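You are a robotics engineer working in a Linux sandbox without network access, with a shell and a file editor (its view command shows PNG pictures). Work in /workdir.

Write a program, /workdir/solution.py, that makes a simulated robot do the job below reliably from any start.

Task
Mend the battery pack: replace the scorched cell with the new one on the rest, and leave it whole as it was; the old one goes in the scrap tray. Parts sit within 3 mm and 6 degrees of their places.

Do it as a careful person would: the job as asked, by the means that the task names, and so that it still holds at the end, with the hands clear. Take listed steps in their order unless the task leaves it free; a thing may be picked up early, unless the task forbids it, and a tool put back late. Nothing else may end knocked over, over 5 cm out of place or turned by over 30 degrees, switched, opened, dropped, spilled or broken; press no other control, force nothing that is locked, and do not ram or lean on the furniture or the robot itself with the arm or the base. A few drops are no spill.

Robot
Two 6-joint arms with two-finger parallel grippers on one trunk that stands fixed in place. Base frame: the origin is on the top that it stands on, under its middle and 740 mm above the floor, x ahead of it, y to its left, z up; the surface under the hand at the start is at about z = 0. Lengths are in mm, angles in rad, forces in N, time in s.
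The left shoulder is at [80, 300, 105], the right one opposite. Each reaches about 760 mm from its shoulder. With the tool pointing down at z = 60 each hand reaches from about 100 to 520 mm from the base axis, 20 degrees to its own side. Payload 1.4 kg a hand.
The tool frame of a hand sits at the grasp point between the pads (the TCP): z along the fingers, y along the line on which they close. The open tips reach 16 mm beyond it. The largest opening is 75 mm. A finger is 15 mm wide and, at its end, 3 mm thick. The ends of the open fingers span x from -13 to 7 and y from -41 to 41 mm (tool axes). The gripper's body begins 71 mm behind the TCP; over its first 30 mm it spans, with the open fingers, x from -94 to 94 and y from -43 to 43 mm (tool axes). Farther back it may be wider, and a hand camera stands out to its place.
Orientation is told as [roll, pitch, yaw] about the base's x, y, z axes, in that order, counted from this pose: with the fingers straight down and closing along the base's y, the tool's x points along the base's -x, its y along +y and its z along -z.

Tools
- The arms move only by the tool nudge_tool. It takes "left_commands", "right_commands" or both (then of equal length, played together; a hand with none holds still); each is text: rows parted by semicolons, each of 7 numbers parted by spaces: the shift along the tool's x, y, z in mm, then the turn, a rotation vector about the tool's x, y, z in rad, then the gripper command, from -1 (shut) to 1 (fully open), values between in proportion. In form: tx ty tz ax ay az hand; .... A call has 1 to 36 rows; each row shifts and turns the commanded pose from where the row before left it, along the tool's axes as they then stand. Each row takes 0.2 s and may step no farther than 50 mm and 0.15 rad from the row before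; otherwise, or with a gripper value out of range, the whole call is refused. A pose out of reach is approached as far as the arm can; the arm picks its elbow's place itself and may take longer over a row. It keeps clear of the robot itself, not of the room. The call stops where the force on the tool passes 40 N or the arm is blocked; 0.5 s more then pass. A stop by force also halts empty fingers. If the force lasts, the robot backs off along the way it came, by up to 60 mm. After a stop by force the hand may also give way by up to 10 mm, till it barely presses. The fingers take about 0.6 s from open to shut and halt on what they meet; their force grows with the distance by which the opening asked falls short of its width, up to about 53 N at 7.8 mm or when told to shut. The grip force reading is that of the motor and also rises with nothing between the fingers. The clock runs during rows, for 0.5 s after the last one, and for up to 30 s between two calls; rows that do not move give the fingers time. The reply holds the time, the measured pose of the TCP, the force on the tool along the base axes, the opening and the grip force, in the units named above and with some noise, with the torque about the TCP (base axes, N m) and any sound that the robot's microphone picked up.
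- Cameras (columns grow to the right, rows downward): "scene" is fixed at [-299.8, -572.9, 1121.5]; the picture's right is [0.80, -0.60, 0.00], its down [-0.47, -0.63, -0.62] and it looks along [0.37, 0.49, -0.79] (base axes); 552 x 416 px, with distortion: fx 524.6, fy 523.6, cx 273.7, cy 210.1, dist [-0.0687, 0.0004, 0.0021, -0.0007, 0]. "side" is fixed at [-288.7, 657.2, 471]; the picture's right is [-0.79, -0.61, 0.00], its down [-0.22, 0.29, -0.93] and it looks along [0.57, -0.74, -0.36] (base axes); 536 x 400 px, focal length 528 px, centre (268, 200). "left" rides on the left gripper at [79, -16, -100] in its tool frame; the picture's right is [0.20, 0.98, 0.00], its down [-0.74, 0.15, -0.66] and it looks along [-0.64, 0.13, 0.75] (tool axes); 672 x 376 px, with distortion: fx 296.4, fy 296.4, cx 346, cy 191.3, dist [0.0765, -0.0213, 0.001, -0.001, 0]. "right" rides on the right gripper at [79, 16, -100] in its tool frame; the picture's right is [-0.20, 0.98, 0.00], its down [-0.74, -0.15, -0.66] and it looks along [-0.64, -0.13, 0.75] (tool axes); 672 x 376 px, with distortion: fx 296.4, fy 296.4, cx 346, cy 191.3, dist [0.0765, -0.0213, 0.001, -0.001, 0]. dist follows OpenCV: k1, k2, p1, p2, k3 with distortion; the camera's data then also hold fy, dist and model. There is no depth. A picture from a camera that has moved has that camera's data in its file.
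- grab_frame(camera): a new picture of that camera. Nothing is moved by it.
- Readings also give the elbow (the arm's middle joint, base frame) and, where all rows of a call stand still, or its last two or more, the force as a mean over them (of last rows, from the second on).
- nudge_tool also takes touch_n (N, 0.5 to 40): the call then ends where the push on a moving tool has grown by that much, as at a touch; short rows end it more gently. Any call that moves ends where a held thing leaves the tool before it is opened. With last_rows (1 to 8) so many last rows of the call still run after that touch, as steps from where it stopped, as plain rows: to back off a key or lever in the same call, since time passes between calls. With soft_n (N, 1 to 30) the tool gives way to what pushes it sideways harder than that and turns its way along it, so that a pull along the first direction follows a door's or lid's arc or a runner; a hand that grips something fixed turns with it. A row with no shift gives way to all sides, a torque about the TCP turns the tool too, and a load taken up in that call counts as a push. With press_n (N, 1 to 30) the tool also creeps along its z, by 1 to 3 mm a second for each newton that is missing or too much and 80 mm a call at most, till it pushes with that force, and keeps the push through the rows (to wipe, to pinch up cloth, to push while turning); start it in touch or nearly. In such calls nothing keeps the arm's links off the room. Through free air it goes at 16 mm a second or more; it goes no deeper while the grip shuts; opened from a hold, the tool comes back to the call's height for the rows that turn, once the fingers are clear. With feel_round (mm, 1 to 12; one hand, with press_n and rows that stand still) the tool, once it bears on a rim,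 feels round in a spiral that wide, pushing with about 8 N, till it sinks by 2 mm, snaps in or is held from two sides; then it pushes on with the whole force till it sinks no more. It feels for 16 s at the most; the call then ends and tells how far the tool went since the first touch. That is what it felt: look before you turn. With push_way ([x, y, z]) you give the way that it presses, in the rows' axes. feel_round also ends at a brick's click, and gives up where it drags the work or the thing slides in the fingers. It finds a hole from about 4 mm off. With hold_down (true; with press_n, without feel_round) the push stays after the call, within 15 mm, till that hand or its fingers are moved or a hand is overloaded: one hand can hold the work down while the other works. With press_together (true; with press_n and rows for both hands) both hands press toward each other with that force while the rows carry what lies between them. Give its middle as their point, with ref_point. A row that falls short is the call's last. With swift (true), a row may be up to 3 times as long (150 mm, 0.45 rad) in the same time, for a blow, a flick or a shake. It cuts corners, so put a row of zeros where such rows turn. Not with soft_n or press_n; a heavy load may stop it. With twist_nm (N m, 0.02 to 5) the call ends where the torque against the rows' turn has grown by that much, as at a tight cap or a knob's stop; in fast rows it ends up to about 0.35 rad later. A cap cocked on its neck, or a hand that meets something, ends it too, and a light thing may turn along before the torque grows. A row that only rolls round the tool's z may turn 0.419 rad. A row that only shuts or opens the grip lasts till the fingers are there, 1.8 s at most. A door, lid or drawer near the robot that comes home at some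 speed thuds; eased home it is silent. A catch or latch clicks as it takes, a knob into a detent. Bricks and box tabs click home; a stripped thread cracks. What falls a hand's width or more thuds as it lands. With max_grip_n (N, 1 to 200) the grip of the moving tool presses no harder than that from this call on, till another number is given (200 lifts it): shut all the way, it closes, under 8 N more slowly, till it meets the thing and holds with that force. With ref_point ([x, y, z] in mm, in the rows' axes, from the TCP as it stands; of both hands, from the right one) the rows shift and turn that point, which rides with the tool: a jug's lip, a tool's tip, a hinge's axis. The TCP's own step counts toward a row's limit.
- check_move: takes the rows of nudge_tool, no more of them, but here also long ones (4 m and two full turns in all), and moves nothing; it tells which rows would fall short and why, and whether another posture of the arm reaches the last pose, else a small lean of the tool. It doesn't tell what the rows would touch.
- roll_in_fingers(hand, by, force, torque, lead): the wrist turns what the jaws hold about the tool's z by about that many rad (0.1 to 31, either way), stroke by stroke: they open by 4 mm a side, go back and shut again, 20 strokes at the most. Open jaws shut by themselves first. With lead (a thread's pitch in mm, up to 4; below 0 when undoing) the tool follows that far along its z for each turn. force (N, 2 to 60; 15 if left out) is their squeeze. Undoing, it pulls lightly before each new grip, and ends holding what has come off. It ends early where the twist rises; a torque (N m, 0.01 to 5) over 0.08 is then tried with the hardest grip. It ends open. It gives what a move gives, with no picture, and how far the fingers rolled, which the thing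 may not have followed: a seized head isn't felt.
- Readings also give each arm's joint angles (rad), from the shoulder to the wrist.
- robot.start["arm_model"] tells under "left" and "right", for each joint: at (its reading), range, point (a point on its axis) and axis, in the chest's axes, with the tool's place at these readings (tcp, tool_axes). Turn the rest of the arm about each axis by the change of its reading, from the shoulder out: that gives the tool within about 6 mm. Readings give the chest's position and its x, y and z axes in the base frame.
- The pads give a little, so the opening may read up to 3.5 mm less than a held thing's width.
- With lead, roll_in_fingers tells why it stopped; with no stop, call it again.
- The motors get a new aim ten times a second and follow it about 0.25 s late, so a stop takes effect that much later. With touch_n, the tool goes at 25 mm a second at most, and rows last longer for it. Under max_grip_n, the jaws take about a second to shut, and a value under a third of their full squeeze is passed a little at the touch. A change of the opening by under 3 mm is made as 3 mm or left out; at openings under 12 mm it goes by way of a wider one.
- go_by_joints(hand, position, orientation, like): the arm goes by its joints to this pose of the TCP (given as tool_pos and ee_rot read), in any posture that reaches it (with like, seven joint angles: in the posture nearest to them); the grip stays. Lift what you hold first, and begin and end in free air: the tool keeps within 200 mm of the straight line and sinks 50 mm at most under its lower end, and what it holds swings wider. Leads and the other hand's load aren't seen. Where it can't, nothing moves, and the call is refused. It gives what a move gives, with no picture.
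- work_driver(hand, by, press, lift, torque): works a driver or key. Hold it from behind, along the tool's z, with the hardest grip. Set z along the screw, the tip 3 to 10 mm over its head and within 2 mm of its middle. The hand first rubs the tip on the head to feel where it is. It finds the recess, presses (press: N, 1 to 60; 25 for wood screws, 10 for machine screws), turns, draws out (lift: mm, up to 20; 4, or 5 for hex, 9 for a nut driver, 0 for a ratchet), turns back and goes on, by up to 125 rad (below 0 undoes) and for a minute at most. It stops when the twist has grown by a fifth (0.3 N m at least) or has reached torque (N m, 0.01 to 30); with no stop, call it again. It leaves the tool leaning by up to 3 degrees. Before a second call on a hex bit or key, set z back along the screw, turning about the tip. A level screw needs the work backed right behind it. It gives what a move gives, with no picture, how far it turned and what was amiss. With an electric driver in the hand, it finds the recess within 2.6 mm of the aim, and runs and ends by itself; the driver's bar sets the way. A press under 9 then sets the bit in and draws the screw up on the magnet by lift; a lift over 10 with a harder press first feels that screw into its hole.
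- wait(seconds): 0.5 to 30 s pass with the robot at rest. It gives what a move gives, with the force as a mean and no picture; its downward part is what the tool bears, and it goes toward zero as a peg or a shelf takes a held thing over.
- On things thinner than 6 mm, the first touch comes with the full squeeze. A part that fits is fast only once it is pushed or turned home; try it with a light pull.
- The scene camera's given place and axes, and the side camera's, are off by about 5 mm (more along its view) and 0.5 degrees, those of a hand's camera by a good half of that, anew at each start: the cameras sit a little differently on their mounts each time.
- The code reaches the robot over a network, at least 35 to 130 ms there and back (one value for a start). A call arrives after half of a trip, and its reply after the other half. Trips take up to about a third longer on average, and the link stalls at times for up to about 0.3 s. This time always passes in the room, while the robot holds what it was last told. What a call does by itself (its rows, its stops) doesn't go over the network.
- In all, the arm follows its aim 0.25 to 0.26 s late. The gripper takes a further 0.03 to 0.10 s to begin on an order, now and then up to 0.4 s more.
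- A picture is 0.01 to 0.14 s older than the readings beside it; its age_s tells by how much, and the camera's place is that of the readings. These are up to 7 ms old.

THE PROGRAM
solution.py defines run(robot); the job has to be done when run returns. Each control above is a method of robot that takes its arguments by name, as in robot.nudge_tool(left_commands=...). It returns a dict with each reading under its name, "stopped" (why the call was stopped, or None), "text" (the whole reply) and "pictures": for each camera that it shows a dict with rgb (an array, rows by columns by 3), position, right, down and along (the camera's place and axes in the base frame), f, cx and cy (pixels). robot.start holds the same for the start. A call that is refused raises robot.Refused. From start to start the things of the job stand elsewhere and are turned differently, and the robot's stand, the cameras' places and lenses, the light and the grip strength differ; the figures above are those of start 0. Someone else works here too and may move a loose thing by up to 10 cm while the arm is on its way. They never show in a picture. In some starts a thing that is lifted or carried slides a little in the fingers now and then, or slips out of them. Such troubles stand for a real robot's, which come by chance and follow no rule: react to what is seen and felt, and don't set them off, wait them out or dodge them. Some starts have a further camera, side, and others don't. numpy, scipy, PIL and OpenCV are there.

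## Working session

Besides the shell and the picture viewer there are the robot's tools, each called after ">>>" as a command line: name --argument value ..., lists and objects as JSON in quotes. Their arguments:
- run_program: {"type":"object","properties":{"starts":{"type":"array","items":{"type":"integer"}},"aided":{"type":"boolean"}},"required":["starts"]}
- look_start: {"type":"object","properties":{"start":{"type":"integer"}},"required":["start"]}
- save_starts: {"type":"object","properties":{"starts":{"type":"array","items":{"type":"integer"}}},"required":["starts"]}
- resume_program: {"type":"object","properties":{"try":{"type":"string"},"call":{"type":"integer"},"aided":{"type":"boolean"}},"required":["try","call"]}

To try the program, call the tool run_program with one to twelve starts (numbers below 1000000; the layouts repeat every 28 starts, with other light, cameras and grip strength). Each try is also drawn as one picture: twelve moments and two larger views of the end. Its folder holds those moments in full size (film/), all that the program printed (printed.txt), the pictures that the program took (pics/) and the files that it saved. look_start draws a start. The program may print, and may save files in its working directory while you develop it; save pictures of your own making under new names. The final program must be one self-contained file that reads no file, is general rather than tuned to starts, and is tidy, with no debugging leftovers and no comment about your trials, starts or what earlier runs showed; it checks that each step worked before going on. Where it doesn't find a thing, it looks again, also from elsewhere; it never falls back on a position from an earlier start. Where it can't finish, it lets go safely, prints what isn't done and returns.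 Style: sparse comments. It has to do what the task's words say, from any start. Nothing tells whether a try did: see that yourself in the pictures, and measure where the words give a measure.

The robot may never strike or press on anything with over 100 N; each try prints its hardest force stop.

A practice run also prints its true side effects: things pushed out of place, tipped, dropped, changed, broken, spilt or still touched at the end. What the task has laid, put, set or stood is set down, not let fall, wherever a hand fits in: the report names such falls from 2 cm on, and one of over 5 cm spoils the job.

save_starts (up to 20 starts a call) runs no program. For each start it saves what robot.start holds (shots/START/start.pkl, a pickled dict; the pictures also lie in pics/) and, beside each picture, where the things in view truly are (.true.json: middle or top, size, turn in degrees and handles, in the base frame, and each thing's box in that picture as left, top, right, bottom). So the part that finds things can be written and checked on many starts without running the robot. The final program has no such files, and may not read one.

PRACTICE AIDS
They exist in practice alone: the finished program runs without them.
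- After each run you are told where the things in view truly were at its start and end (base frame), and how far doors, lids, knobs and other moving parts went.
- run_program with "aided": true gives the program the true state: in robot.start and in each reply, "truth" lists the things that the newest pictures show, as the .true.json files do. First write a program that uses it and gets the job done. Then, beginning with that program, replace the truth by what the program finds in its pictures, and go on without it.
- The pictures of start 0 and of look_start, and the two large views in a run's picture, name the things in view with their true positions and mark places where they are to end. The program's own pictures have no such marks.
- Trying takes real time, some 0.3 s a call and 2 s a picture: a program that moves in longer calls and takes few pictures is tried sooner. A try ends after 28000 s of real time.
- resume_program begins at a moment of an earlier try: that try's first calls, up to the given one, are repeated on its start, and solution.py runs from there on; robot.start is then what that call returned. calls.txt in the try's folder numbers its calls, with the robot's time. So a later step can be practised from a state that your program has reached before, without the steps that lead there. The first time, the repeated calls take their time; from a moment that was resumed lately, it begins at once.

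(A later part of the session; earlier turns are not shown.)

View /workdir/v/a.png

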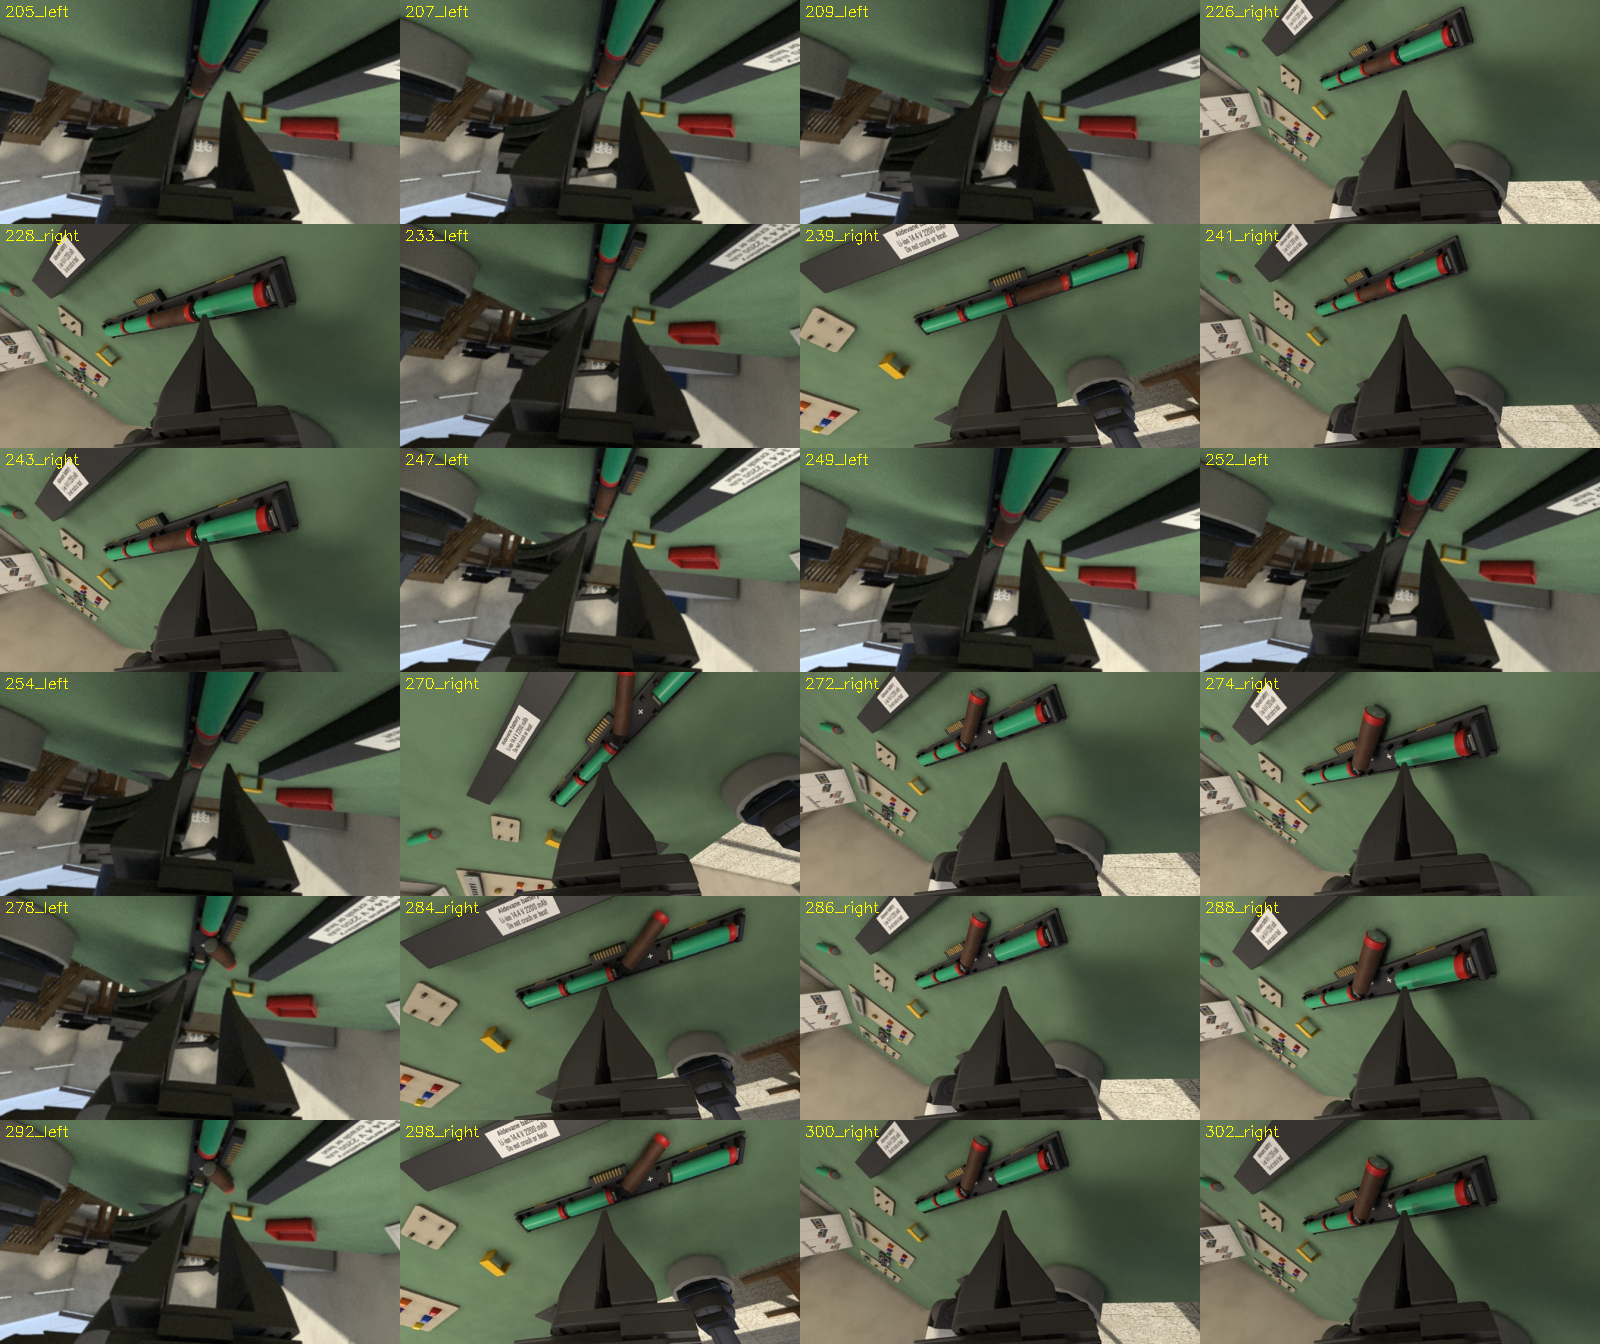

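```bash
cd /workdir && cat src/f_plan.py
```

```text
# ---------------------------------------------------------------- planning

HOME = np.array([-0.1, -0.45, -0.55, 1.45, 0, 0])
FOLDED = np.array([0, -0.5, 0.2, 1.3, 0, 0])
# The trunk, the shoulders and their feet: x, y, radius and height.
COLUMNS = np.array([(0, 0, 50, 2000), (60, 300, 55, 150), (60, -300, 55, 150), (60, 255, 50, 95), (60, -255, 50, 95)])
RANDOM = np.random.default_rng(0)
TALL, CLUTTER, HOVER = 275, 28, 45
UNFIT, RELAY = 100, 12
FIRM, HARDEST = 27, 35


def mirrored(arm, q):
    return q * np.array([arm.side, 1, 1, 1, arm.side, arm.side])


def tool_at(lean=0.0, spin=0.0, depth=0.0):
    """The tool's pose when its fingertips reach about `depth` below the origin."""
    return shift(z=5 * abs(np.sin(lean))) @ turn(Y, lean) @ turn(Z, spin) @ DOWN @ shift(2, 0, depth - 16)


def tilt(T):
    return np.arccos(np.clip(-T[2, 2], -1, 1))


def backed(T, height):
    """The tool drawn back along its fingers till it is about that much higher."""
    return T @ shift(z=-height / max(-T[2, 2], 0.6))


def cheapest(options):
    return min(options, key=lambda option: option[0], default=(np.inf,))


def apart(first, second):
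    """The smallest gap between two arms' spheres; the first may be a stack of postures."""
    gaps = norm(first[..., None, :3] - second[:, None, :, :3]) - first[..., None, 3] - second[:, None, :, 3]
    return gaps.min((-1, -2, -3)) - 5


def from_columns(spheres):
    beside = norm(spheres[..., None, :2] - COLUMNS[:, :2]) - COLUMNS[:, 2]
    return (np.maximum(beside, spheres[..., 2:3] - COLUMNS[:, 3]) - spheres[..., 3:]).min()


def crowding(gaps):
    gaps = np.asarray(gaps)
    return np.exp(-gaps.clip(0) / 12) + (gaps < 0) * (UNFIT - gaps)


class Space:
    """Rates an arm's postures by how clear they are of the robot, of tall things and of the parts."""

    def __init__(self, scene, arm, width, touched=None, alone=False, without=None):
        self.scene, self.arm, self.width = scene, arm, width
        self.other = None if alone else arm.other.spheres()
        solids = [(part, solid) for part in scene.known() for solid in part.solids
                  if without not in (part, scene.root(part)) and not scene.carrier(part)]
        self.frames = np.array([inverse(scene.pose(p) @ shift(*s.middle)) for p, s in solids]).reshape(-1, 4, 4)
        self.halves = np.array([solid.half for _, solid in solids]).reshape(-1, 1, 3)
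        self.touched = [touched is not None and touched in (part, part.parent) for part, _ in solids]

    def cost(self, q, working=False):
        """In work the fingers may be at the table and at the touched thing; else all stays above the clutter."""
        if q is None or joint_room(q) < 0:
            return 10 * UNFIT
        whole, load = self.arm.spheres(q, self.width), self.scene.load(self.arm)
        if load and not working:
            points = apply(self.arm.pose(q) @ load.local, np.vstack([solid.points[::5] for solid in load.solids]))
            whole = np.hstack([whole[:, :-3], [np.c_[points, 0 * points[:, 0]]] * 2, whole[:, -3:]])
        centres, heights, radii = whole[0, :-3, :3], whole[0, :-3, 2], whole[0, :-3, 3]
        local = centres @ self.frames[:, :3, :3].transpose(0, 2, 1) + self.frames[:, None, :3, 3]
        to_parts = norm((abs(local) - self.halves).clip(0)) - radii
        to_floor = heights - radii - (0 if working else CLUTTER)
        if working:
            to_parts[self.touched, :len(FINGER) * 2] += 30
            to_floor[[0, 1, len(FINGER), len(FINGER) + 1]] += 30
        # Tall things mostly lean back toward a wall, so coming over their foot is only discouraged.
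        level, to_wall = on_map(self.scene.from_tall, centres), on_map(self.scene.from_wall, centres)
        above = np.minimum(heights - TALL, level + 200)
        upright, sloped = (np.maximum(gap, above) - radii for gap in (level, 0.94 * level + 0.3 * heights))
        gaps = [to_parts.min(initial=UNFIT), to_floor.min(), from_columns(whole[:, :-3]), sloped.min(),
                150 * joint_room(q)]
        if self.other is not None:
            gaps.append(apart(whole, self.other))
        at_wall = np.interp(np.r_[to_wall - radii, upright[to_wall < 150] + 20].min(), (0, 16, 30), (12, 5, 0))
        return crowding(gaps).sum() + np.logaddexp(0, -upright.min() / 15) + at_wall

    def work(self, T, force=0, exits=(backed, raised)):
        """The cost of reaching T, pushing upward there with that force, and leaving by the exits."""
        q = self.arm.joints(T)
        cost = self.cost(q, True) + 2 * tilt(T) ** 2
        for arm, failed in self.scene.failed:
            cost += 3 * (arm is self.arm) * np.exp(-norm(offset(failed, T) / np.repeat([60, 0.25], 3)))
        if force and cost < UNFIT:
            allowed = np.clip(force, -HARDEST, HARDEST)
            aim, share = self.arm.pushing(q, allowed)
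            gap = from_columns(self.arm.spheres(aim, self.width)[1, :-3])
            cost += min((force - share * allowed) ** 2 / 14, 20) + np.logaddexp(0, -gap / 4)
        for leave in exits:
            if cost < UNFIT / 2:
                cost += 0.5 * self.cost(self.arm.joints(leave(T, HOVER)))
        return cost if cost < UNFIT / 2 else np.inf

    def swept(self, T, recoil=0):
        """The room that the arm takes at T, on its way there, and when a pull of that force comes free."""
        postures = [self.arm.joints(pose) for pose in (T, backed(T, HOVER))]
        if recoil:
            postures += [self.arm.pushing(postures[0], recoil)[0], self.arm.joints(raised(T, HOVER))]
        return np.hstack([self.arm.spheres(q, self.width) for q in postures])

    def leg(self, start, end, arch):
        """Joint waypoints that keep the tool's height even, but for an arch."""
        first, last = self.arm.pose(start)[:3, 3], self.arm.pose(end)[:3, 3]
        length = max(norm(last - first), 150 * abs(end - start).max())
        path = []
        for t in np.linspace(0, 1, int(length / 25) + 2)[1:-1]:
            q = start + (end - start) * t
            T = self.arm.pose(q)
            height = first[2] + (last[2] - first[2]) * t + min(arch, length / 5) * np.sin(np.pi * t) ** 0.5
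            level = self.arm.joints(raised(T, height - T[2, 3]))
            path.append(q if level is None else level)
        return path + [end]

    def path(self, goal):
        """The direct way if it is clear, else one from two trees that grow out of both ends till they meet."""
        start = np.clip(self.arm.q, LOWER, UPPER)
        ends, limit = [(q, self.cost(q)) for q in (start, goal)], 1.2
        if ends[1][1] > max(UNFIT, ends[0][1]):
            raise Setback('there is no room for the %s arm' % self.arm.name)

        def clear(q):
            return self.cost(q) < max([limit] + [cost + 0.4 for end, cost in ends if abs(q - end).max() < 0.35])

        def run(a, b, arch=0):
            return list(itertools.takewhile(clear, self.leg(a, b, arch)))

        def direct(a, b):
            legs = (run(a, b, arch) for arch in (15 if self.scene.load(self.arm) else 40, 0))
            return next((leg for leg in legs if leg and leg[-1] is b), None)

        route, trees = direct(start, goal), ([[start]], [[goal]])
        if route:
            return route
        for limit in np.r_[np.geomspace(1.2, 3, 400), np.arange(3, min(max(ends[0][1], ends[1][1]), 20) + 2, 0.1)]:
            target = np.array([start, goal, FOLDED]).T @ RANDOM.dirichlet([0.4, 0.4, 0.15])
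            target = np.clip(target + RANDOM.normal(0, RANDOM.uniform(0.05, 0.4), 6), LOWER, UPPER)
            met = []
            for tree in trees:
                branch = min(tree, key=lambda branch: norm(branch[-1] - target))
                leg = run(branch[-1], target)
                tree += [branch + leg[:n + 1] for n in range(len(leg))]
                met += [tree[-1]] if leg and leg[-1] is target else []
            if len(met) == 2:
                stops, route = met[0] + met[1][-2::-1], [start]
                while len(stops) > 1:
                    legs = ((n, direct(stops[0], stops[n])) for n in range(len(stops) - 1, 1, -2))
                    n, leg = next((found for found in legs if found[1]), (1, stops[1:2]))
                    stops, route = stops[n:], route + leg
                return route[1:]
        raise Setback('the %s arm has no clear way' % self.arm.name)


def room_for(scene, part):
    """The map of distances to anything but bare table and the part itself."""
    own = scene.family(part)
    others = [other for other in scene.known() if other not in own]
    bare = scene.bare & largest(scene.ever_bare)
    return np.minimum(distance_to(~bare & (scene.distances(own) > 15)) + 15, scene.distances(others))


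def free_spots(scene, part, near, stiffness=0.7):
    """Poses at which the part can lie on bare table, clear of things and of the robot, those near a pose first."""
    room = room_for(scene, part)
    half = abs(part.hull).max(0)
    grid = MAP[MAP[:, 0, 0] > 90][::4, ::4].reshape(-1, 3)
    options, costs = [], norm(grid - near[:3, 3]) / 150
    if part is not scene.shell:
        costs += (200 - norm(grid[:, None, :2] - COLUMNS[:, :2]).min(1)).clip(0) / 40
    for angle in np.arange(-np.pi, np.pi, np.pi / 8):
        T = part.resting(turn(Z, heading(near @ part.handle) + angle) @ inverse(part.handle))
        axis = apply(T, np.linspace(-half, half, 11) * [1, 0, 0])
        gaps = on_map(room, grid[:, None] + axis).min(1) - half[1]
        totals = costs + stiffness * abs(angle) + (60 - gaps).clip(0) / 12
        options += [(cost, shift(*spot) @ T) for cost, spot in zip(totals[gaps > 25], grid[gaps > 25])]
    return sorted(options, key=lambda option: option[0])


def varied(part, spots, gap, count):
    """The first spots that differ from each other by the gap."""
    chosen, ends = [], np.full((1, 2, 3), np.inf)
    for cost, spot in spots[:4000]:
        placed = apply(spot, part.ends())
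        if len(chosen) < count and norm(ends - placed).max(1).min() > gap:
            chosen.append((cost, spot))
            ends = np.vstack([ends, [placed]])
    return chosen


def grasps(part):
    """Tool poses in the part's frame, each with the pose that the part then has in the hand."""
    free = part.round and part.parent is None
    for lean, spin in itertools.product(np.linspace(-0.7, 0.7, 11), (0, np.pi)):
        level = part.handle @ tool_at(lean, spin, part.depth)
        for roll in (0, -0.3, 0.3) if free else (0,):
            yield turn(X, roll) @ level, inverse(level)
        if free:
            yield turn(Z, np.pi / 2) @ level, inverse(turn(Z, np.pi / 2) @ level)


def far_grasps(cell):
    """Grasps off the middle and more from the side, which reach a little farther."""
    for lean, spin, x in itertools.product(np.linspace(-0.7, 0.7, 11), (0, np.pi), (-14, 0, 14)):
        level = shift(x) @ tool_at(lean, spin, cell.depth - 1)
        for roll in np.linspace(-0.48, 0.48, 7):
            yield turn(X, roll) @ level, inverse(level)


def opening_for(part, grasp):
    narrow = part.round and (part.parent or abs(grasp[2, 1]) > 0.1)
    return min(part.width(grasp) + (13 if narrow else 22), 75)


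def plan_place(scene, arm, part, local, base, seats):
    """The best of the seats in `base` for a part that lies so in the hand."""
    space = Space(scene, arm, part.width(inverse(local)) + 10, scene.shell, alone=True, without=part)
    if base is scene.shell and (abs(local[1, 1]) < 0.95 or local[2, 2] > -0.7):
        seats = ()
    force = -FIRM if base is scene.shell and part is not scene.lid else 0
    return cheapest((cost + space.work(scene.pose(base) @ seat @ inverse(local), force), seat) for cost, seat in seats)


def plan_pick(scene, part, pose, onward, choices=grasps):
    """The best arm and grasp for the part at that pose, counting the cost of going on with it."""
    # Something unseen may lie against a cell: where its sides could not be had, its ends are tried in turn.
    tries = [abs(pose[:3, 0] @ T[:3, 1]) < 0.7 for _, T in scene.failed if norm((T - pose)[:3, 3]) < 40]
    options, by_ends = [], -2 * RELAY if part.round and 2 * sum(tries) > len(tries) else 3
    for arm in scene.arms:
        space = Space(scene, arm, 0, scene.shell, alone=True, without=part)
        for grasp, local in choices(part):
            space.width = opening_for(part, grasp)
            cost = space.work(pose @ grasp) + 4 * abs(grasp[2, 1]) + by_ends * abs(local[1, 0])
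            if cost < UNFIT:
                options.append((cost + onward(arm, local), arm, grasp, local))
    return cheapest(options)


def grips_along(part, places):
    """Holds on a seated part, each as the part, the tool's pose in its frame and the opening on the way."""
    return [(part, shift(x) @ grasp, opening_for(part, grasp)) for x in places for grasp, _ in grasps(part)]


def presses_on(part, places):
    """Holds with the shut fingertips level across the top of a seated part."""
    top = part.hull[:, 2].max()
    return [(part, shift(x, 0, top) @ turn(Z, spin) @ turn(X, roll) @ tool_at(), 0) for x in places
            for roll in np.linspace(-0.5, 0.5, 7) for spin in (-1.9, -1.57, -1.2, 1.2, 1.57, 1.9)]


def holds_near(scene, seat):
    """Ways to hold the pack down against a pull at the seat, each with the push that it takes for each newton."""
    if scene.lid.parent is scene.shell:
        places = np.sign(seat) * np.arange(0, 66, 13)
        holds = grips_along(scene.lid, places) + presses_on(scene.lid, places)
    else:
        holds = [hold for cell in scene.cells
                 for hold in grips_along(cell, (-13, 0, 13)) + presses_on(cell, range(-20, 21, 10))]
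    for part, hold, opening in holds:
        place = apply(part.local @ hold, [0, 0, 12])[0]
        leverage = (148 + np.sign(seat - place) * seat) / (148 + np.sign(seat - place) * place)
        if leverage < 2 and (part.local @ hold)[0, 2] * np.sign(seat - place) > -0.1:
            yield leverage, (part, hold, opening)


def plan_pull(scene, part, onward=lambda arm, local: 0):
    """The arm and grasp that pull a part out of the pack, and how the other hand holds the pack down."""
    options, force = [], FIRM + 5 * scene.tight
    for puller in scene.arms:
        space, pulls, swept = Space(scene, puller, 0, scene.shell, alone=True), [], []
        for grasp, local in grasps(part):
            space.width = opening_for(part, grasp)
            cost = space.work(scene.pose(part) @ grasp, force)
            if cost < UNFIT:
                pulls.append((cost + onward(puller, local), puller, grasp, local))
                swept.append(space.swept(scene.pose(part) @ grasp, 0.85 * force))
        space, swept = Space(scene, puller.other, 0, scene.shell, alone=True), np.array(swept)
        for leverage, hold in holds_near(scene, part.local[0, 3]) if pulls else ():
            held, tool, space.width = hold
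            cost = space.work(scene.pose(held) @ tool, 5 - force * leverage, [backed])
            if cost + min(pull[0] for pull in pulls) < min(cheapest(options)[0], UNFIT):
                cost += leverage - 1 + (space.width == 0) * (2 if held.round else 0.5)
                near = crowding(apart(swept, space.swept(scene.pose(held) @ tool)))
                options = [cheapest(options + [(cost + pull[0] + 2 * n, *pull[1:], hold)
                                               for pull, n in zip(pulls, near)])]
    return cheapest(options)


def plan_bench(scene):
    """Poses of the pack at which both hands can work on it, with their costs; the first is where it lies."""
    pack, room, options = scene.shell, room_for(scene, scene.shell), []
    weights = np.array([0.15 + (clip.parent is pack) for clip in scene.clips])
    weights /= weights.sum()

    def awkward(spot):
        reach = norm(apply(spot, pack.ends() / 4)[:, None, :2] - COLUMNS[1:, :2]).max()
        return max(reach - 430, 0) / 30 + max(190 - spot[0, 3], 0) / 30

    spots = [(cost + awkward(spot), spot) for cost, spot in free_spots(scene, pack, shift(270) @ turn(Z, np.pi / 2), 1)
             if spot[1, 0] > 0.01]
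    for _, spot in [(0, pack.local)] + varied(pack, sorted(spots, key=lambda spot: spot[0]), 40, 70):
        cramped, pulls = (67 - on_map(room, apply(spot, np.linspace(*pack.ends(), 11))).min()).clip(0) / 25, []
        for clip in scene.clips:
            promising = cramped + weights.min() * sum(pulls) < cheapest(options)[0] + 2
            with scene.supposing(pack, None, spot), scene.supposing(clip, pack, clip.seat):
                pulls.append(plan_pull(scene, clip)[0] if promising else np.inf)
        options += [(cramped + weights @ pulls, spot), (cramped + weights @ pulls[::-1], spot @ turn(Z, np.pi))]
        if len(options) > 14 and cheapest(options)[0] < 3 + len(options) / 12:
            break
    least = min(cheapest(options)[0], UNFIT)
    return [(cost - least, spot) for cost, spot in options]


def plan_aside(scene, arm, tool):
    """A tool pose over and beside the given one on the pack, from which the camera sees past the held lid."""
    space, options = Space(scene, arm, arm.width, alone=True), []
    for y in -45, 45, -25, 25:
        aside = shift(0, y, 35) @ tool
        T = scene.pose(scene.shell) @ aside
        hidden = (aside @ arm.mount)[1, 3] * np.sign(y) / 15 + (45 - abs(y)) / 5
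        options.append((space.work(T, exits=()) + space.cost(arm.joints(T)) + hidden, aside))
    return cheapest(options)[1]


def plan_view(scene, point, avoid, across):
    """The best arm and posture for a look at a point: not from the places to avoid, and maybe across the pack."""
    options = []
    for arm in scene.arms:
        space = Space(scene, arm, 0, alone=True)
        for spin, lean, distance in itertools.product(np.arange(12) * np.pi / 6, (-0.3, 0, 0.3, 0.6), (100, 170)):
            T = shift(*point) @ turn(Z, spin) @ tool_at(lean) @ shift(30, 0, -distance)
            eye, q = (T @ arm.mount)[:3, 3], arm.joints(T)
            cost = space.cost(q) + abs(lean) + distance / 200 + sum(3 * np.exp(-norm(eye - e) / 80) for e in avoid)
            if across:
                cost += 6 * max(0.55 - abs(scene.pose(scene.shell)[:3, 1] @ (eye - point)) / norm(eye - point), 0)
            if cost < UNFIT and not scene.load(arm):
                options.append((cost + 0.2 * norm(q - arm.q), arm, q))
    return cheapest(options)
```

```bash
cd /workdir && cat runs/068_start3041/printed.txt; ls runs/068_start3041/pics | grep png | tr '\n' ' '; cat src/d_parts.py; cat dev/tail.py; cat build.sh
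```

```text
Could not put in the new cell this time: the new cell is not where it was.
Could not put in the new cell this time: the new cell is not home.
Could not press the new cell home this time: the new cell is not home.
The pack is mended.
000_left.png 000_right.png 000_scene.png 000_side.png 008_left.png 010_left.png 013_left.png 015_left.png 020_right.png 022_right.png 025_right.png 027_right.png 032_right.png 034_right.png 040_right.png 046_right.png 050_left.png 052_left.png 059_right.png 061_right.png 074_left.png 077_right.png 083_right.png 086_right.png 088_right.png 094_left.png 096_left.png 108_right.png 112_left.png 117_left.png 119_left.png 122_left.png 127_left.png 133_left.png 136_right.png 140_left.png 142_left.png 150_right.png 152_right.png 165_left.png 169_right.png 171_right.png 177_right.png 180_left.png 184_left.png 188_right.png 191_right.png 197_right.png 199_right.png 216_right.png 220_left.png 222_left.png 231_right.png 235_left.png 237_left.png 242_right.png 244_right.png 255_left.png 258_right.png 260_right.png 277_right.png 281_left.png 283_left.png 294_left.png 304_left.png 309_left.png 311_left.png 316_left.png 318_left.png 324_left.png 336_right.png 338_right.png 345_right.png 347_right.png 356_right.png 368_right.png 370_right.png 377_right.png 382_right.png 384_right.png # ---------------------------------------------------------------- parts

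class Solid:
    """A box, or a rod along x, of one colour, with points and directions along its edges."""

    def __init__(self, colour, xs, ys, zs, rod=False):
        self.colour, self.rod = colour, rod
        self.low, self.high = np.sort(np.array([xs, ys, zs], float)).T
        self.middle, self.half = (self.low + self.high) / 2, (self.high - self.low) / 2
        self.hull = np.array(list(itertools.product(xs, ys, zs)) * 2, float)
        points, ways = [], []
        if rod:
            angles = np.arange(16) * np.pi / 8
            ring = np.c_[0 * angles, np.cos(angles), np.sin(angles)]
            points = [[x, 0, 0] + self.middle * [0, 1, 1] + ring * self.half[1] for x in xs]
            ways = [np.cross([1, 0, 0], ring)] * 2
            self.hull = np.vstack(points)[::2]
        for axis in () if rod else np.flatnonzero(self.half > 1.4):
            for corner in self.hull[:8]:
                if corner[axis] == self.low[axis] and (self.half[Z] > 0.2 or corner[Z] == self.high[Z]):
                    points.append(self.along(corner, axis))
                    ways.append(0 * points[-1] + np.eye(3)[axis])
        self.points, self.ways = np.vstack(points), np.vstack(ways)

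    def along(self, point, axis):
        count = int(2 * (2 * self.half[axis]) ** 0.65)
        line = np.tile(point, (count, 1))
        line[:, axis] = np.linspace(self.low[axis] + 1, self.high[axis] - 1, count)
        return line

    def edges(self, eye):
        _, y, z = eye - self.middle
        if not self.rod or np.hypot(y, z) <= self.half[1]:
            return self.points, self.ways
        angles = np.arctan2(z, y) + np.array([-1, 1]) * np.arccos(self.half[1] / np.hypot(y, z))
        sides = np.vstack([self.along(self.middle + self.half * [0, np.cos(a), np.sin(a)], X) for a in angles])
        return np.vstack([self.points, sides]), np.vstack([self.ways, 0 * sides + [1, 0, 0]])

    def depths(self, eye, ways):
        """How far along each ray from the eye the solid is met."""
        ends = (np.array([self.low, self.high])[..., None] - eye[:, None]) / (ways + 1e-12)
        enter, leave = ends.min(0), ends.max(0)
        if self.rod:
            start, square = (eye - self.middle)[1:], ways[1] ** 2 + ways[2] ** 2 + 1e-12
            nearest = -(start @ ways[1:]) / square
            chord = nearest ** 2 - (start @ start - self.half[1] ** 2) / square
            chord = np.sign(chord) * np.sqrt(abs(chord))
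            enter[1:], leave[1:] = nearest - chord, nearest + chord
        enter = enter.max(0)
        return np.where((enter <= leave.min(0)) & (enter > 0), enter, np.inf)


def both(half):
    return np.array([-half, half])


def cell_solids(colour, face=TABLE):
    """The wrap, the red band at the positive end, and the bare faces, which mirror what the cell lies on."""
    pieces = (colour, (-32.4, 26), 8.8), (RED, (26, 32.4), 8.9), (face, (-32.5, -31), 8.1), (face, (31, 32.5), 8.1)
    return [Solid(shade, xs, both(radius), both(radius), True) for shade, xs, radius in pieces]


SHELL = [Solid(DARK, both(148), both(17), (0, 5.8))] + [
    Solid(DARK, (142 * s, 145.5 * s), both(13.5), (0, 13.7)) for s in (-1, 1)] + [
    Solid(HIDDEN, (x - 4, x + 4), both(9.5), (2.5, 21.5), True) for x in range(-138, 139, 69)]
PLUG = [Solid(DARK, both(24.3), (17, 30), (0, 8.6)), Solid(YELLOW, both(17.5), (21.5, 30.8), (3, 9.6))]
LID = [Solid(DARK, both(148), both(17), both(9.5)), Solid(WHITE, both(35.3), both(12.25), (9.7, 9.72))]
CLIP = [Solid(YELLOW, both(9.15), both(20.45), (10.7, 13.3))] + [
    Solid(YELLOW, both(9.15), (17.3 * s, 20.45 * s), (-13, 13.3)) for s in (-1, 1)]
TRAY = [Solid(RED, both(57), both(42), (0, 4))] + [
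    Solid(RED, xs, ys, (2, 28)) for s in (-1, 1)
    for xs, ys in (((57 * s, 60 * s), both(43)), (both(58), (42 * s, 45 * s)))]
LID_SEAT = shift(z=15.5)
CLIP_SEATS = [shift(x, 0, 15) for x in (-104, 104)]
BAYS = [shift(x, 0, 12) for x in (-103.5, -34.5, 34.5, 103.5)]
CONTENTS = [Solid(HIDDEN, both(136), both(8.7), (3.3, 20.7), True)] + [
    Solid(TEAL, bay[0, 3] + both(26), both(8.8), (3.2, 20.8), True) for bay in BAYS]


class Part:
    """A rigid thing whose parent is the table (None), another part or an arm."""

    def __init__(self, name, solids, marks=(), rests=(np.eye(4),), blur=1.0, play=1.0, depth=4.0,
                 handle=np.eye(4), weight=0.0):
        self.name, self.solids, self.marks, self.rests = name, solids, marks, rests
        self.blur, self.play, self.depth, self.handle, self.weight = blur, np.array(play), depth, handle, weight
        self.parent = self.local = self.laid = self.seen = self.seat = None
        self.round, self.dropped = solids[0].rod, False
        self.hull = np.vstack([solid.hull for solid in solids])

    def lowest(self, T):
        return apply(T, self.hull)[:, 2].min()

    def resting(self, T):
        """The pose T, moved up or down onto the table."""
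        return raised(T, -self.lowest(T))

    def flat(self, T):
        """The pose T, tipped onto the nearest face and laid on the table."""
        up = T[:3, abs(T[2, :3]).argmax()]
        tip = Rotation.align_vectors([0, 0, np.sign(up[2])], up)[0].as_rotvec()
        return self.resting(shift(*T[:3, 3]) @ twist(np.r_[0, 0, 0, tip]) @ shift(*-T[:3, 3]) @ T)

    def width(self, grasp):
        return np.ptp(apply(inverse(grasp), self.hull)[:, 1])

    def ends(self):
        return np.outer([-1, 1], [self.hull[:, 0].max(), 0, 0])




# ======== debug tail
import gzip, pickle, time, copy, glob, traceback, io
RESUME = None
SLIPS = False
class Spy:
    def __init__(s, robot): s.r = robot; s.start = robot.start; s.Refused = robot.Refused; s.n = 0; s.t = 0; s.log = []; s.truth = None
    def __getattr__(s, k):
        if k.startswith('__') or k == 'r': raise AttributeError(k)
        def call(**kw):
            s.n += 1; out = getattr(s.r, k)(**kw); s.t = out.get('t', s.t)
            if out.get('truth'): s.truth = out['truth']
            if out.get('stopped') or out.get('heard') or 'out of reach' in out['text']: note('  !', k, out.get('stopped'), out.get('heard'), 'REACH' * ('out of reach' in out['text']))
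            s.log.append((s.n, k, kw, {a: b for a, b in out.items() if a not in ('pictures',)}))
            if k == 'grab_frame': s.pic = out['pictures'][kw['camera']]
            return out
        return call
NOTES = []
def note(*a): NOTES.append('%3d %5.1f ' % (SPY.n, SPY.t) + ' '.join(str(x) for x in a))
def freeze(job):
    class P(pickle.Pickler):
        def persistent_id(s, o): return 'robot' if isinstance(o, Spy) else ('view' if isinstance(o, View) else None)
        def reducer_override(s, o):
            return (str, ('CLASS' + o.__name__,)) if False else NotImplemented
    def plain(o, memo):
        if id(o) in memo: return ('ref', memo[id(o)])
        if isinstance(o, (Spy, View)): return ('x', type(o).__name__)
        if isinstance(o, (Job, Scene, Arm, Part)):
            memo[id(o)] = k = len(memo); return ('obj', k, type(o).__name__, {a: plain(b, memo) for a, b in vars(o).items() if a not in ('solids', 'hull', 'rests', 'marks', 'play', 'blur', 'depth', 'handle')})
        if isinstance(o, (list, set, tuple)): return (type(o).__name__, [plain(x, memo) for x in o])
        if isinstance(o, dict): return ('dict', [(plain(a, memo), plain(b, memo)) for a, b in o.items()])
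        return ('v', copy.deepcopy(o))
    return plain(job, {})
def thaw(data, job, robot):
    objs = {}; arms = iter(job.arms); sc = job.scene
    def which(name, d):
        if name == 'Job': return job
        if name == 'Scene': return sc
        if name == 'Arm': return job.arms[d['name'][1] == 'right']
        return next(p for p in sc.parts if p.slot == d['slot'][1])
    def un(t):
        if t[0] == 'ref': return objs[t[1]]
        if t[0] == 'x': return robot if t[1] == 'Spy' else 'view'
        if t[0] == 'obj':
            objs[t[1]] = o = which(t[2], t[3])
            for a, b in t[3].items(): setattr(o, a, un(b))
            return o
        if t[0] in ('list', 'set', 'tuple'): return {'list': list, 'set': set, 'tuple': tuple}[t[0]](un(x) for x in t[1])
        if t[0] == 'dict': return {un(a): un(b) for a, b in t[1]}
        return t[1]
    return un(data)
def overlay(S, v, sc=1.3):
    im = cv2.resize((255 * np.clip(v.rgb / 255., 0, 1) ** 0.7).astype(np.uint8), None, fx=sc, fy=sc, interpolation=cv2.INTER_CUBIC)
    o, p, n, sd = S.edges(v, S.known(), S.zero)
    if len(o):
        pl, s = v.crossings(project(p), n, sd, 4); ok = ((abs(pl) < 1.3) & (s > .2)).any(1)
        for u, k in zip(project(p), ok): cv2.circle(im, tuple(np.round(((u + .5) * sc - .5) * 8).astype(int)), 7, (0, 0, 255) if k else (255, 0, 255), -1, cv2.LINE_AA, 3)
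    return im
def vs_truth(S, truth=None, only=None):
    out = []; truth = [t for t in truth or SPY.truth or [] if 'centre' in t]
    for p, name in [(S.lid, 'battery lid'), (S.clips[0], 'lid clip'), (S.clips[1], 'lid clip'), (S.old, 'scorched cell'), (S.new, 'cell'), (S.cells[0], 'cell')]:
        ts = [t for t in truth if t['name'] == name]
        if p in S.known() and ts and (only is None or p in only):
            T = S.pose(p); t = min(ts, key=lambda t: norm(T[:3, 3] - t['centre']))
            out.append('%s(%.0f,%.0f,%.0f|%.0f)' % (p.name[:3], *(T[:3, 3] - t['centre']), (np.degrees(heading(T)) - t['yaw'] + 90) % 180 - 90))
    return ' '.join(out)
def brief(x):
    if isinstance(x, (Part, Arm)): return x.name
    if isinstance(x, np.ndarray) and x.shape == (4, 4): return 'T(%.0f,%.0f,%.0f|%.0f,t%.0f)' % (*x[:3, 3], np.degrees(heading(x)), min(np.degrees(tilt(x)), 180 - np.degrees(tilt(x))))
    if isinstance(x, (int, float)): return '%.4g' % x
    return '.'
def traced(cls, name, after=None):
    f = getattr(cls, name)
    def g(s, *a, **k):
        if not after: note(name, *map(brief, a))
        out = f(s, *a, **k)
        if after: after(s, out, *a)
        return out
    setattr(cls, name, g)
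def instrument():
    for n in 'survey find inspect hover descend close_on release pick hold_down pull_out lay_down park lower press_in recover withdraw check_new_cell retrieve stand_up check_tray'.split():
        if hasattr(Job, n): traced(Job, n)
    traced(Job, 'misfit', lambda s, out, *a: note('  misfit', out.ravel().round(1)))
    traced(Arm, 'settle', lambda s, out, goal, *a: note('  settle', out, (s.pose() - goal)[:3, 3].round(1), np.degrees(offset(goal, s.pose())[3:]).round(1)))
    traced(Arm, 'push', lambda s, out, f, *a: note('  push', s.name[0], round(f), s.pose()[:3, 3].round(1), 'F', np.round(SPY.log[-1][3][s.name + '_force']), 'other z %.1f' % s.other.pose()[2, 3], np.round(SPY.log[-1][3][s.other.name + '_force'])))
    traced(Arm, 'grip', lambda s, out, o: note('  grip', s.name[0], round(o), s.width))
    look, step, accept = Job.look, Job.next_step, Scene.accept
    Q = []
    def acc(s, view, fitted, P):
        if not any(isinstance(k, Arm) for k in fitted[2]): Q.append('%s %.2f' % ('+'.join(k.name[:4] for k in s.parts if k in fitted[2]), fitted[2].get(None, 0)))
        return accept(s, view, fitted, P)
    def look2(s, arm, wanted=(), pictures=None):
        n = SPY.n + (pictures is None)
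        pictures = pictures or s.robot.grab_frame(camera=arm.name)['pictures']
        pickle.dump((freeze(s), arm.name, pictures[arm.name], SPY.truth), gzip.open('look_%03d.pkl' % n, 'wb', 1))
        S = s.scene; Q.clear(); root = S.root(wanted[0]) if wanted else S.shell; rel = lambda: inverse(arm.pose()) @ S.pose(root) if root.local is not None else np.eye(4)
        before = rel(); t = time.process_time(); v = look(s, arm, wanted, pictures); d = offset(before, rel())
        note('  look', arm.name[0], root.name, 'OK' if root.seen is v else 'MISS', d[:3].round(1), np.degrees(d[3:]).round(1), '; '.join(Q), '%.1fs' % (time.process_time() - t), vs_truth(S, None, [S.load(arm), root] + [S.lid if S.lid.parent is S.shell else S.cells[0]] * (root is S.shell)))
        if S.known():
            im = overlay(S, v); cv2.putText(im, '%d %s %s' % (n, root.name, 'OK' if root.seen is v else 'MISS'), (8, 22), 0, .7, (255, 255, 0), 2); cv2.imwrite('ov_%03d.jpg' % n, im[..., ::-1])
        return v
    def step2(s):
        out = step(s); note('STEP', out and out[0]); pickle.dump(freeze(s), gzip.open('step_%03d.pkl' % SPY.n, 'wb', 1)); return out
    Job.look, Job.next_step, Scene.accept = look2, step2, acc
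    init = Setback.__init__
    Setback.__init__ = lambda s, *a: (note('SETBACK', *a), init(s, *a))[1]
def work(self):
    setbacks = 0
    while (step := self.next_step()) and self.misses < 10 and setbacks < 40:
        self.attempt(*step); setbacks += self.misses > 0
    self.finish(); print('Not done: %s' % step[0] if step else 'The pack is mended.')
Job.work = work
def slip_hook():
    take, seen = Job.take, set()
    def take2(s, arm, part, local):
        take(s, arm, part, local); key = (id(part), s.scene.new in s.done)
        if key not in seen and part is not s.scene.shell:
            seen.add(key); note('LET FALL', part.name)
            if s.scene.pose(part)[2, 3] < 30: arm.line(raised(arm.pose(), 25), 12, free=False)
            arm.opening = min(arm.width + 14, 75); arm.send([], still=3); arm.opening = 0; arm.send([], still=4)
    Job.take = take2
def run(robot):
    global SPY
    if SLIPS: slip_hook()
    np.set_printoptions(precision=2, suppress=True, linewidth=200)
    SPY = Spy(robot); instrument()
    try:
        if RESUME:
            folder, SPY.n = RESUME; SPY.start = pickle.load(open('/workdir/runs/%s/start.pkl' % folder, 'rb'))
            job = Job(SPY); thaw(pickle.load(gzip.open('/workdir/runs/%s/step_%03d.pkl' % RESUME, 'rb')), job, SPY)
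            pickle.dump(SPY.start, open('start.pkl', 'wb')); job.work()
        else:
            pickle.dump(robot.start, open('start.pkl', 'wb')); Job(SPY).run()
    except Exception:
        print(traceback.format_exc()[-900:])
    finally:
        open('notes.txt', 'w').write('\n'.join(NOTES) + '\n'); pickle.dump(SPY.log, open('calls.pkl', 'wb'))
#!/bin/bash
# usage: build.sh [final | resume FOLDER CALL]
cd /workdir; cat src/[a-g]_*.py > solution.py
if [ "$1" != final ]; then cat dev/tail.py >> solution.py; fi
if [ "$1" = resume ]; then sed -i "s/^RESUME = None/RESUME = ('$2', $3)/" solution.py; fi
python3 -m py_compile solution.py && wc -l solution.py
```

```bash
cd /workdir && python3 - <<'E'
import cv2,numpy as np
ims=[]
for n in ['191_right','197_right','199_right','216_right','220_left','222_left','231_right','235_left','237_left','242_right','244_right','255_left','258_right','260_right','277_right']:
    im=cv2.imread('runs/068_start3041/pics/%s.png'%n); im=cv2.resize(im,(534,299),interpolation=cv2.INTER_AREA); cv2.putText(im,n,(4,16),0,.5,(0,255,255),1); ims.append(im)
cv2.imwrite('v/a.png',np.vstack([np.hstack(ims[i:i+3]) for i in range(0,15,3)]))
E
```

```text
(no output)
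```

View /workdir/v/a.png

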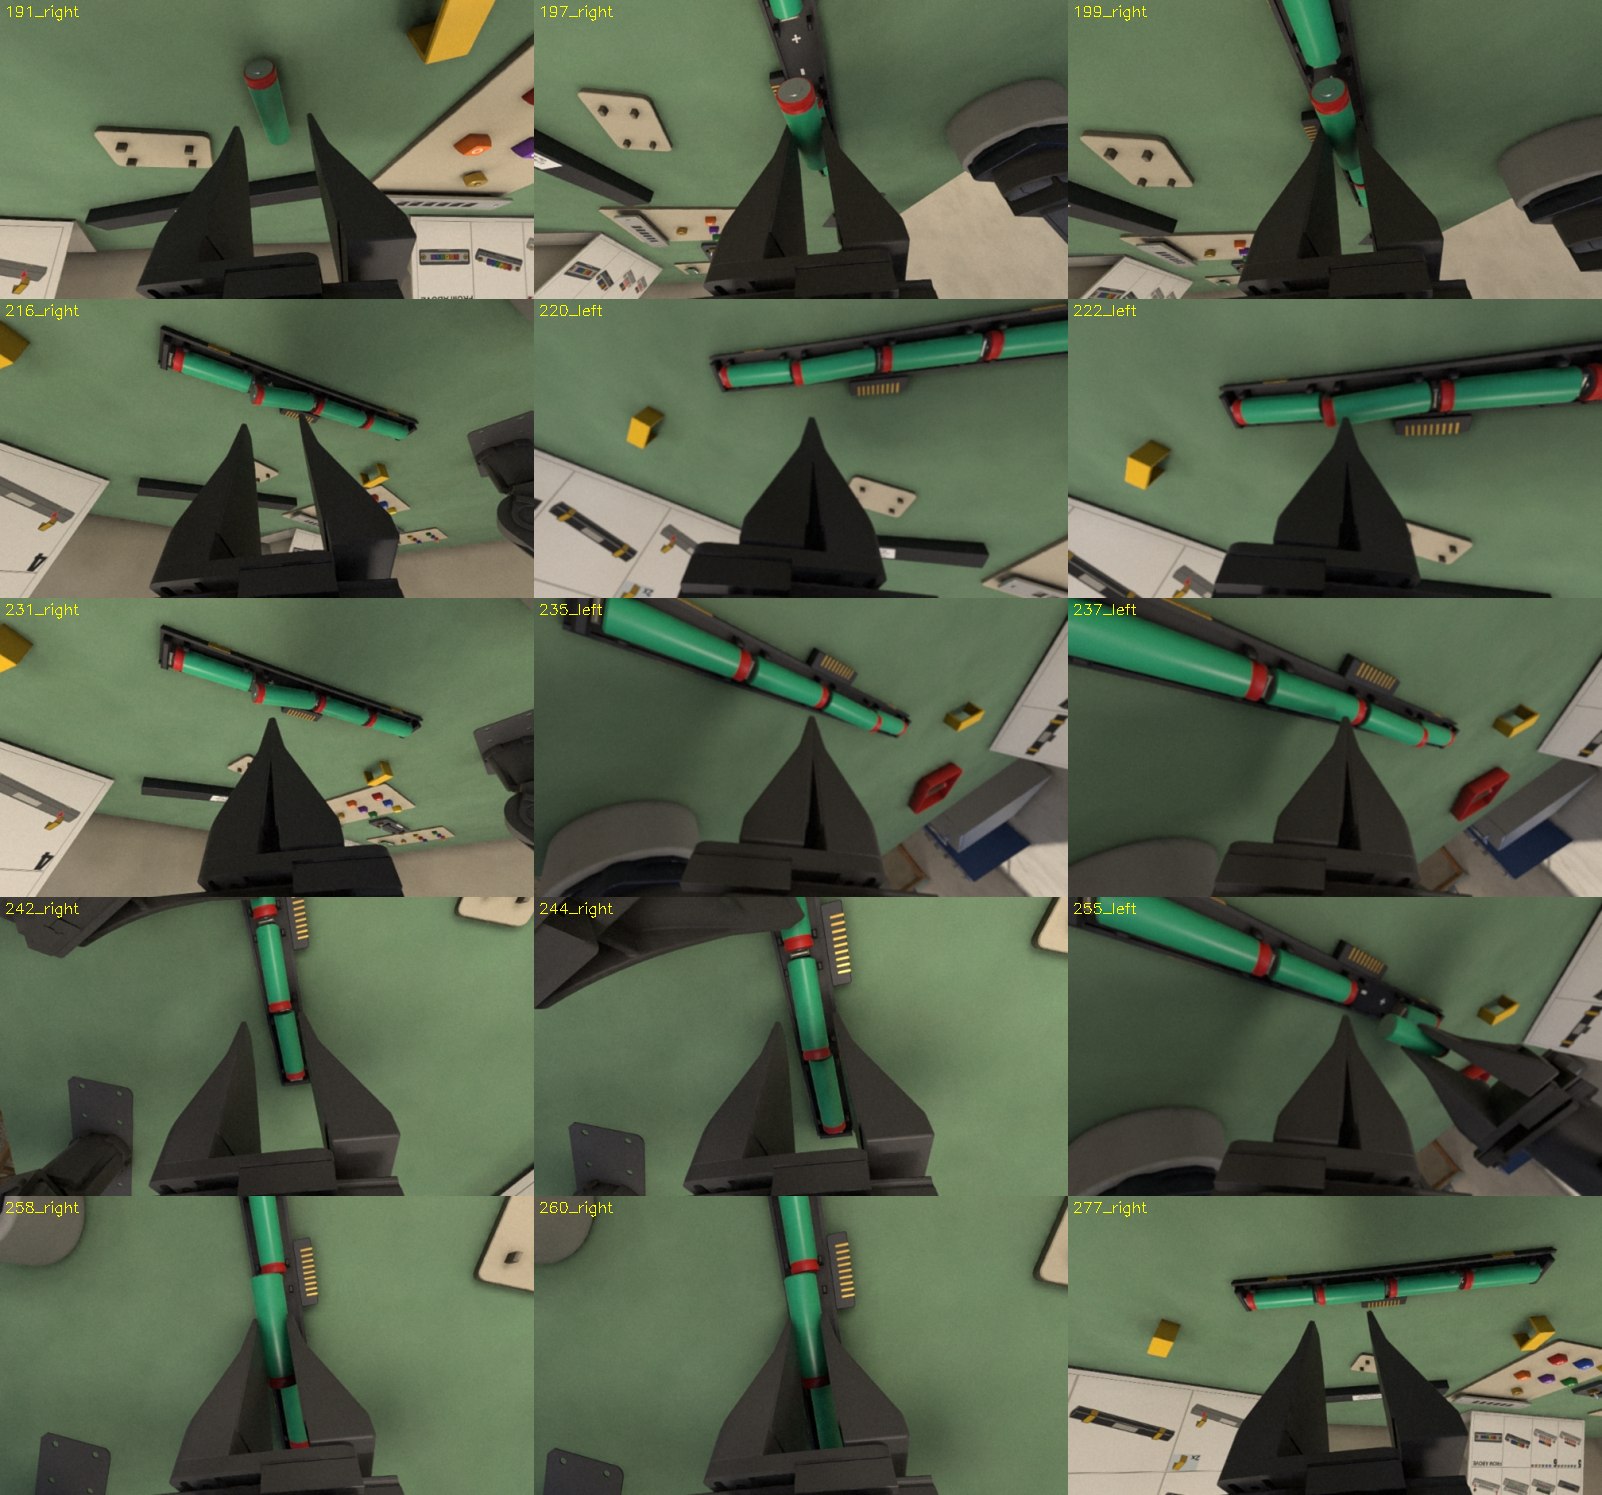

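```bash
cd /workdir && python3 - <<'E'
import cv2,numpy as np
im=cv2.imread('runs/068_start3041/pics/277_right.png')
a=cv2.resize(im[40:170,190:630],None,fx=3.6,fy=3.6,interpolation=cv2.INTER_CUBIC)
ims=[a]
b=np.hstack([cv2.resize(cv2.imread('runs/068_start3041/pics/%s.png'%n),(a.shape[1]//2,443)) for n in ('281_left','283_left')])
c=np.hstack([cv2.resize(cv2.imread('runs/068_start3041/pics/%s.png'%n),(a.shape[1]//2,443)) for n in ('294_left','304_left')])
cv2.imwrite('v/a.png',np.vstack([a,b,c]))
E
ls runs/068_start3041/film; sed -n 228,262p runs/068_start3041/calls.txt | tr '\n' ';'
```

```text
00_0s.png
01_38s.png
02_66s.png
03_137s.png
04_172s.png
05_210s.png
06_262s.png
07_313s.png
08_391s.png
09_490s.png
10_574s.png
11_695s.png
228 515.6 s nudge_tool;229 516.6 s nudge_tool;230 517.6 s nudge_tool;231 518.6 s nudge_tool;232 520.4 s nudge_tool;233 522.2 s nudge_tool;234 523.4 s nudge_tool;235 524.6 s nudge_tool;236 525.8 s nudge_tool;237 527.0 s nudge_tool;238 528.4 s nudge_tool;239 529.8 s nudge_tool;240 531.4 s nudge_tool;241 533.5 s nudge_tool;242 539.8 s nudge_tool;243 539.9 s grab_frame;244 543.9 s nudge_tool;245 548.3 s nudge_tool;246 548.4 s grab_frame;247 550.8 s nudge_tool;248 550.9 s grab_frame;249 552.1 s nudge_tool;250 553.1 s nudge_tool;251 554.1 s nudge_tool;252 555.1 s nudge_tool;253 556.1 s nudge_tool;254 557.9 s nudge_tool;255 558.9 s nudge_tool;256 560.7 s nudge_tool;257 562.7 s nudge_tool;258 566.0 s nudge_tool;259 566.0 s grab_frame;260 568.3 s nudge_tool;261 569.9 s nudge_tool;262 570.9 s nudge_tool;
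```

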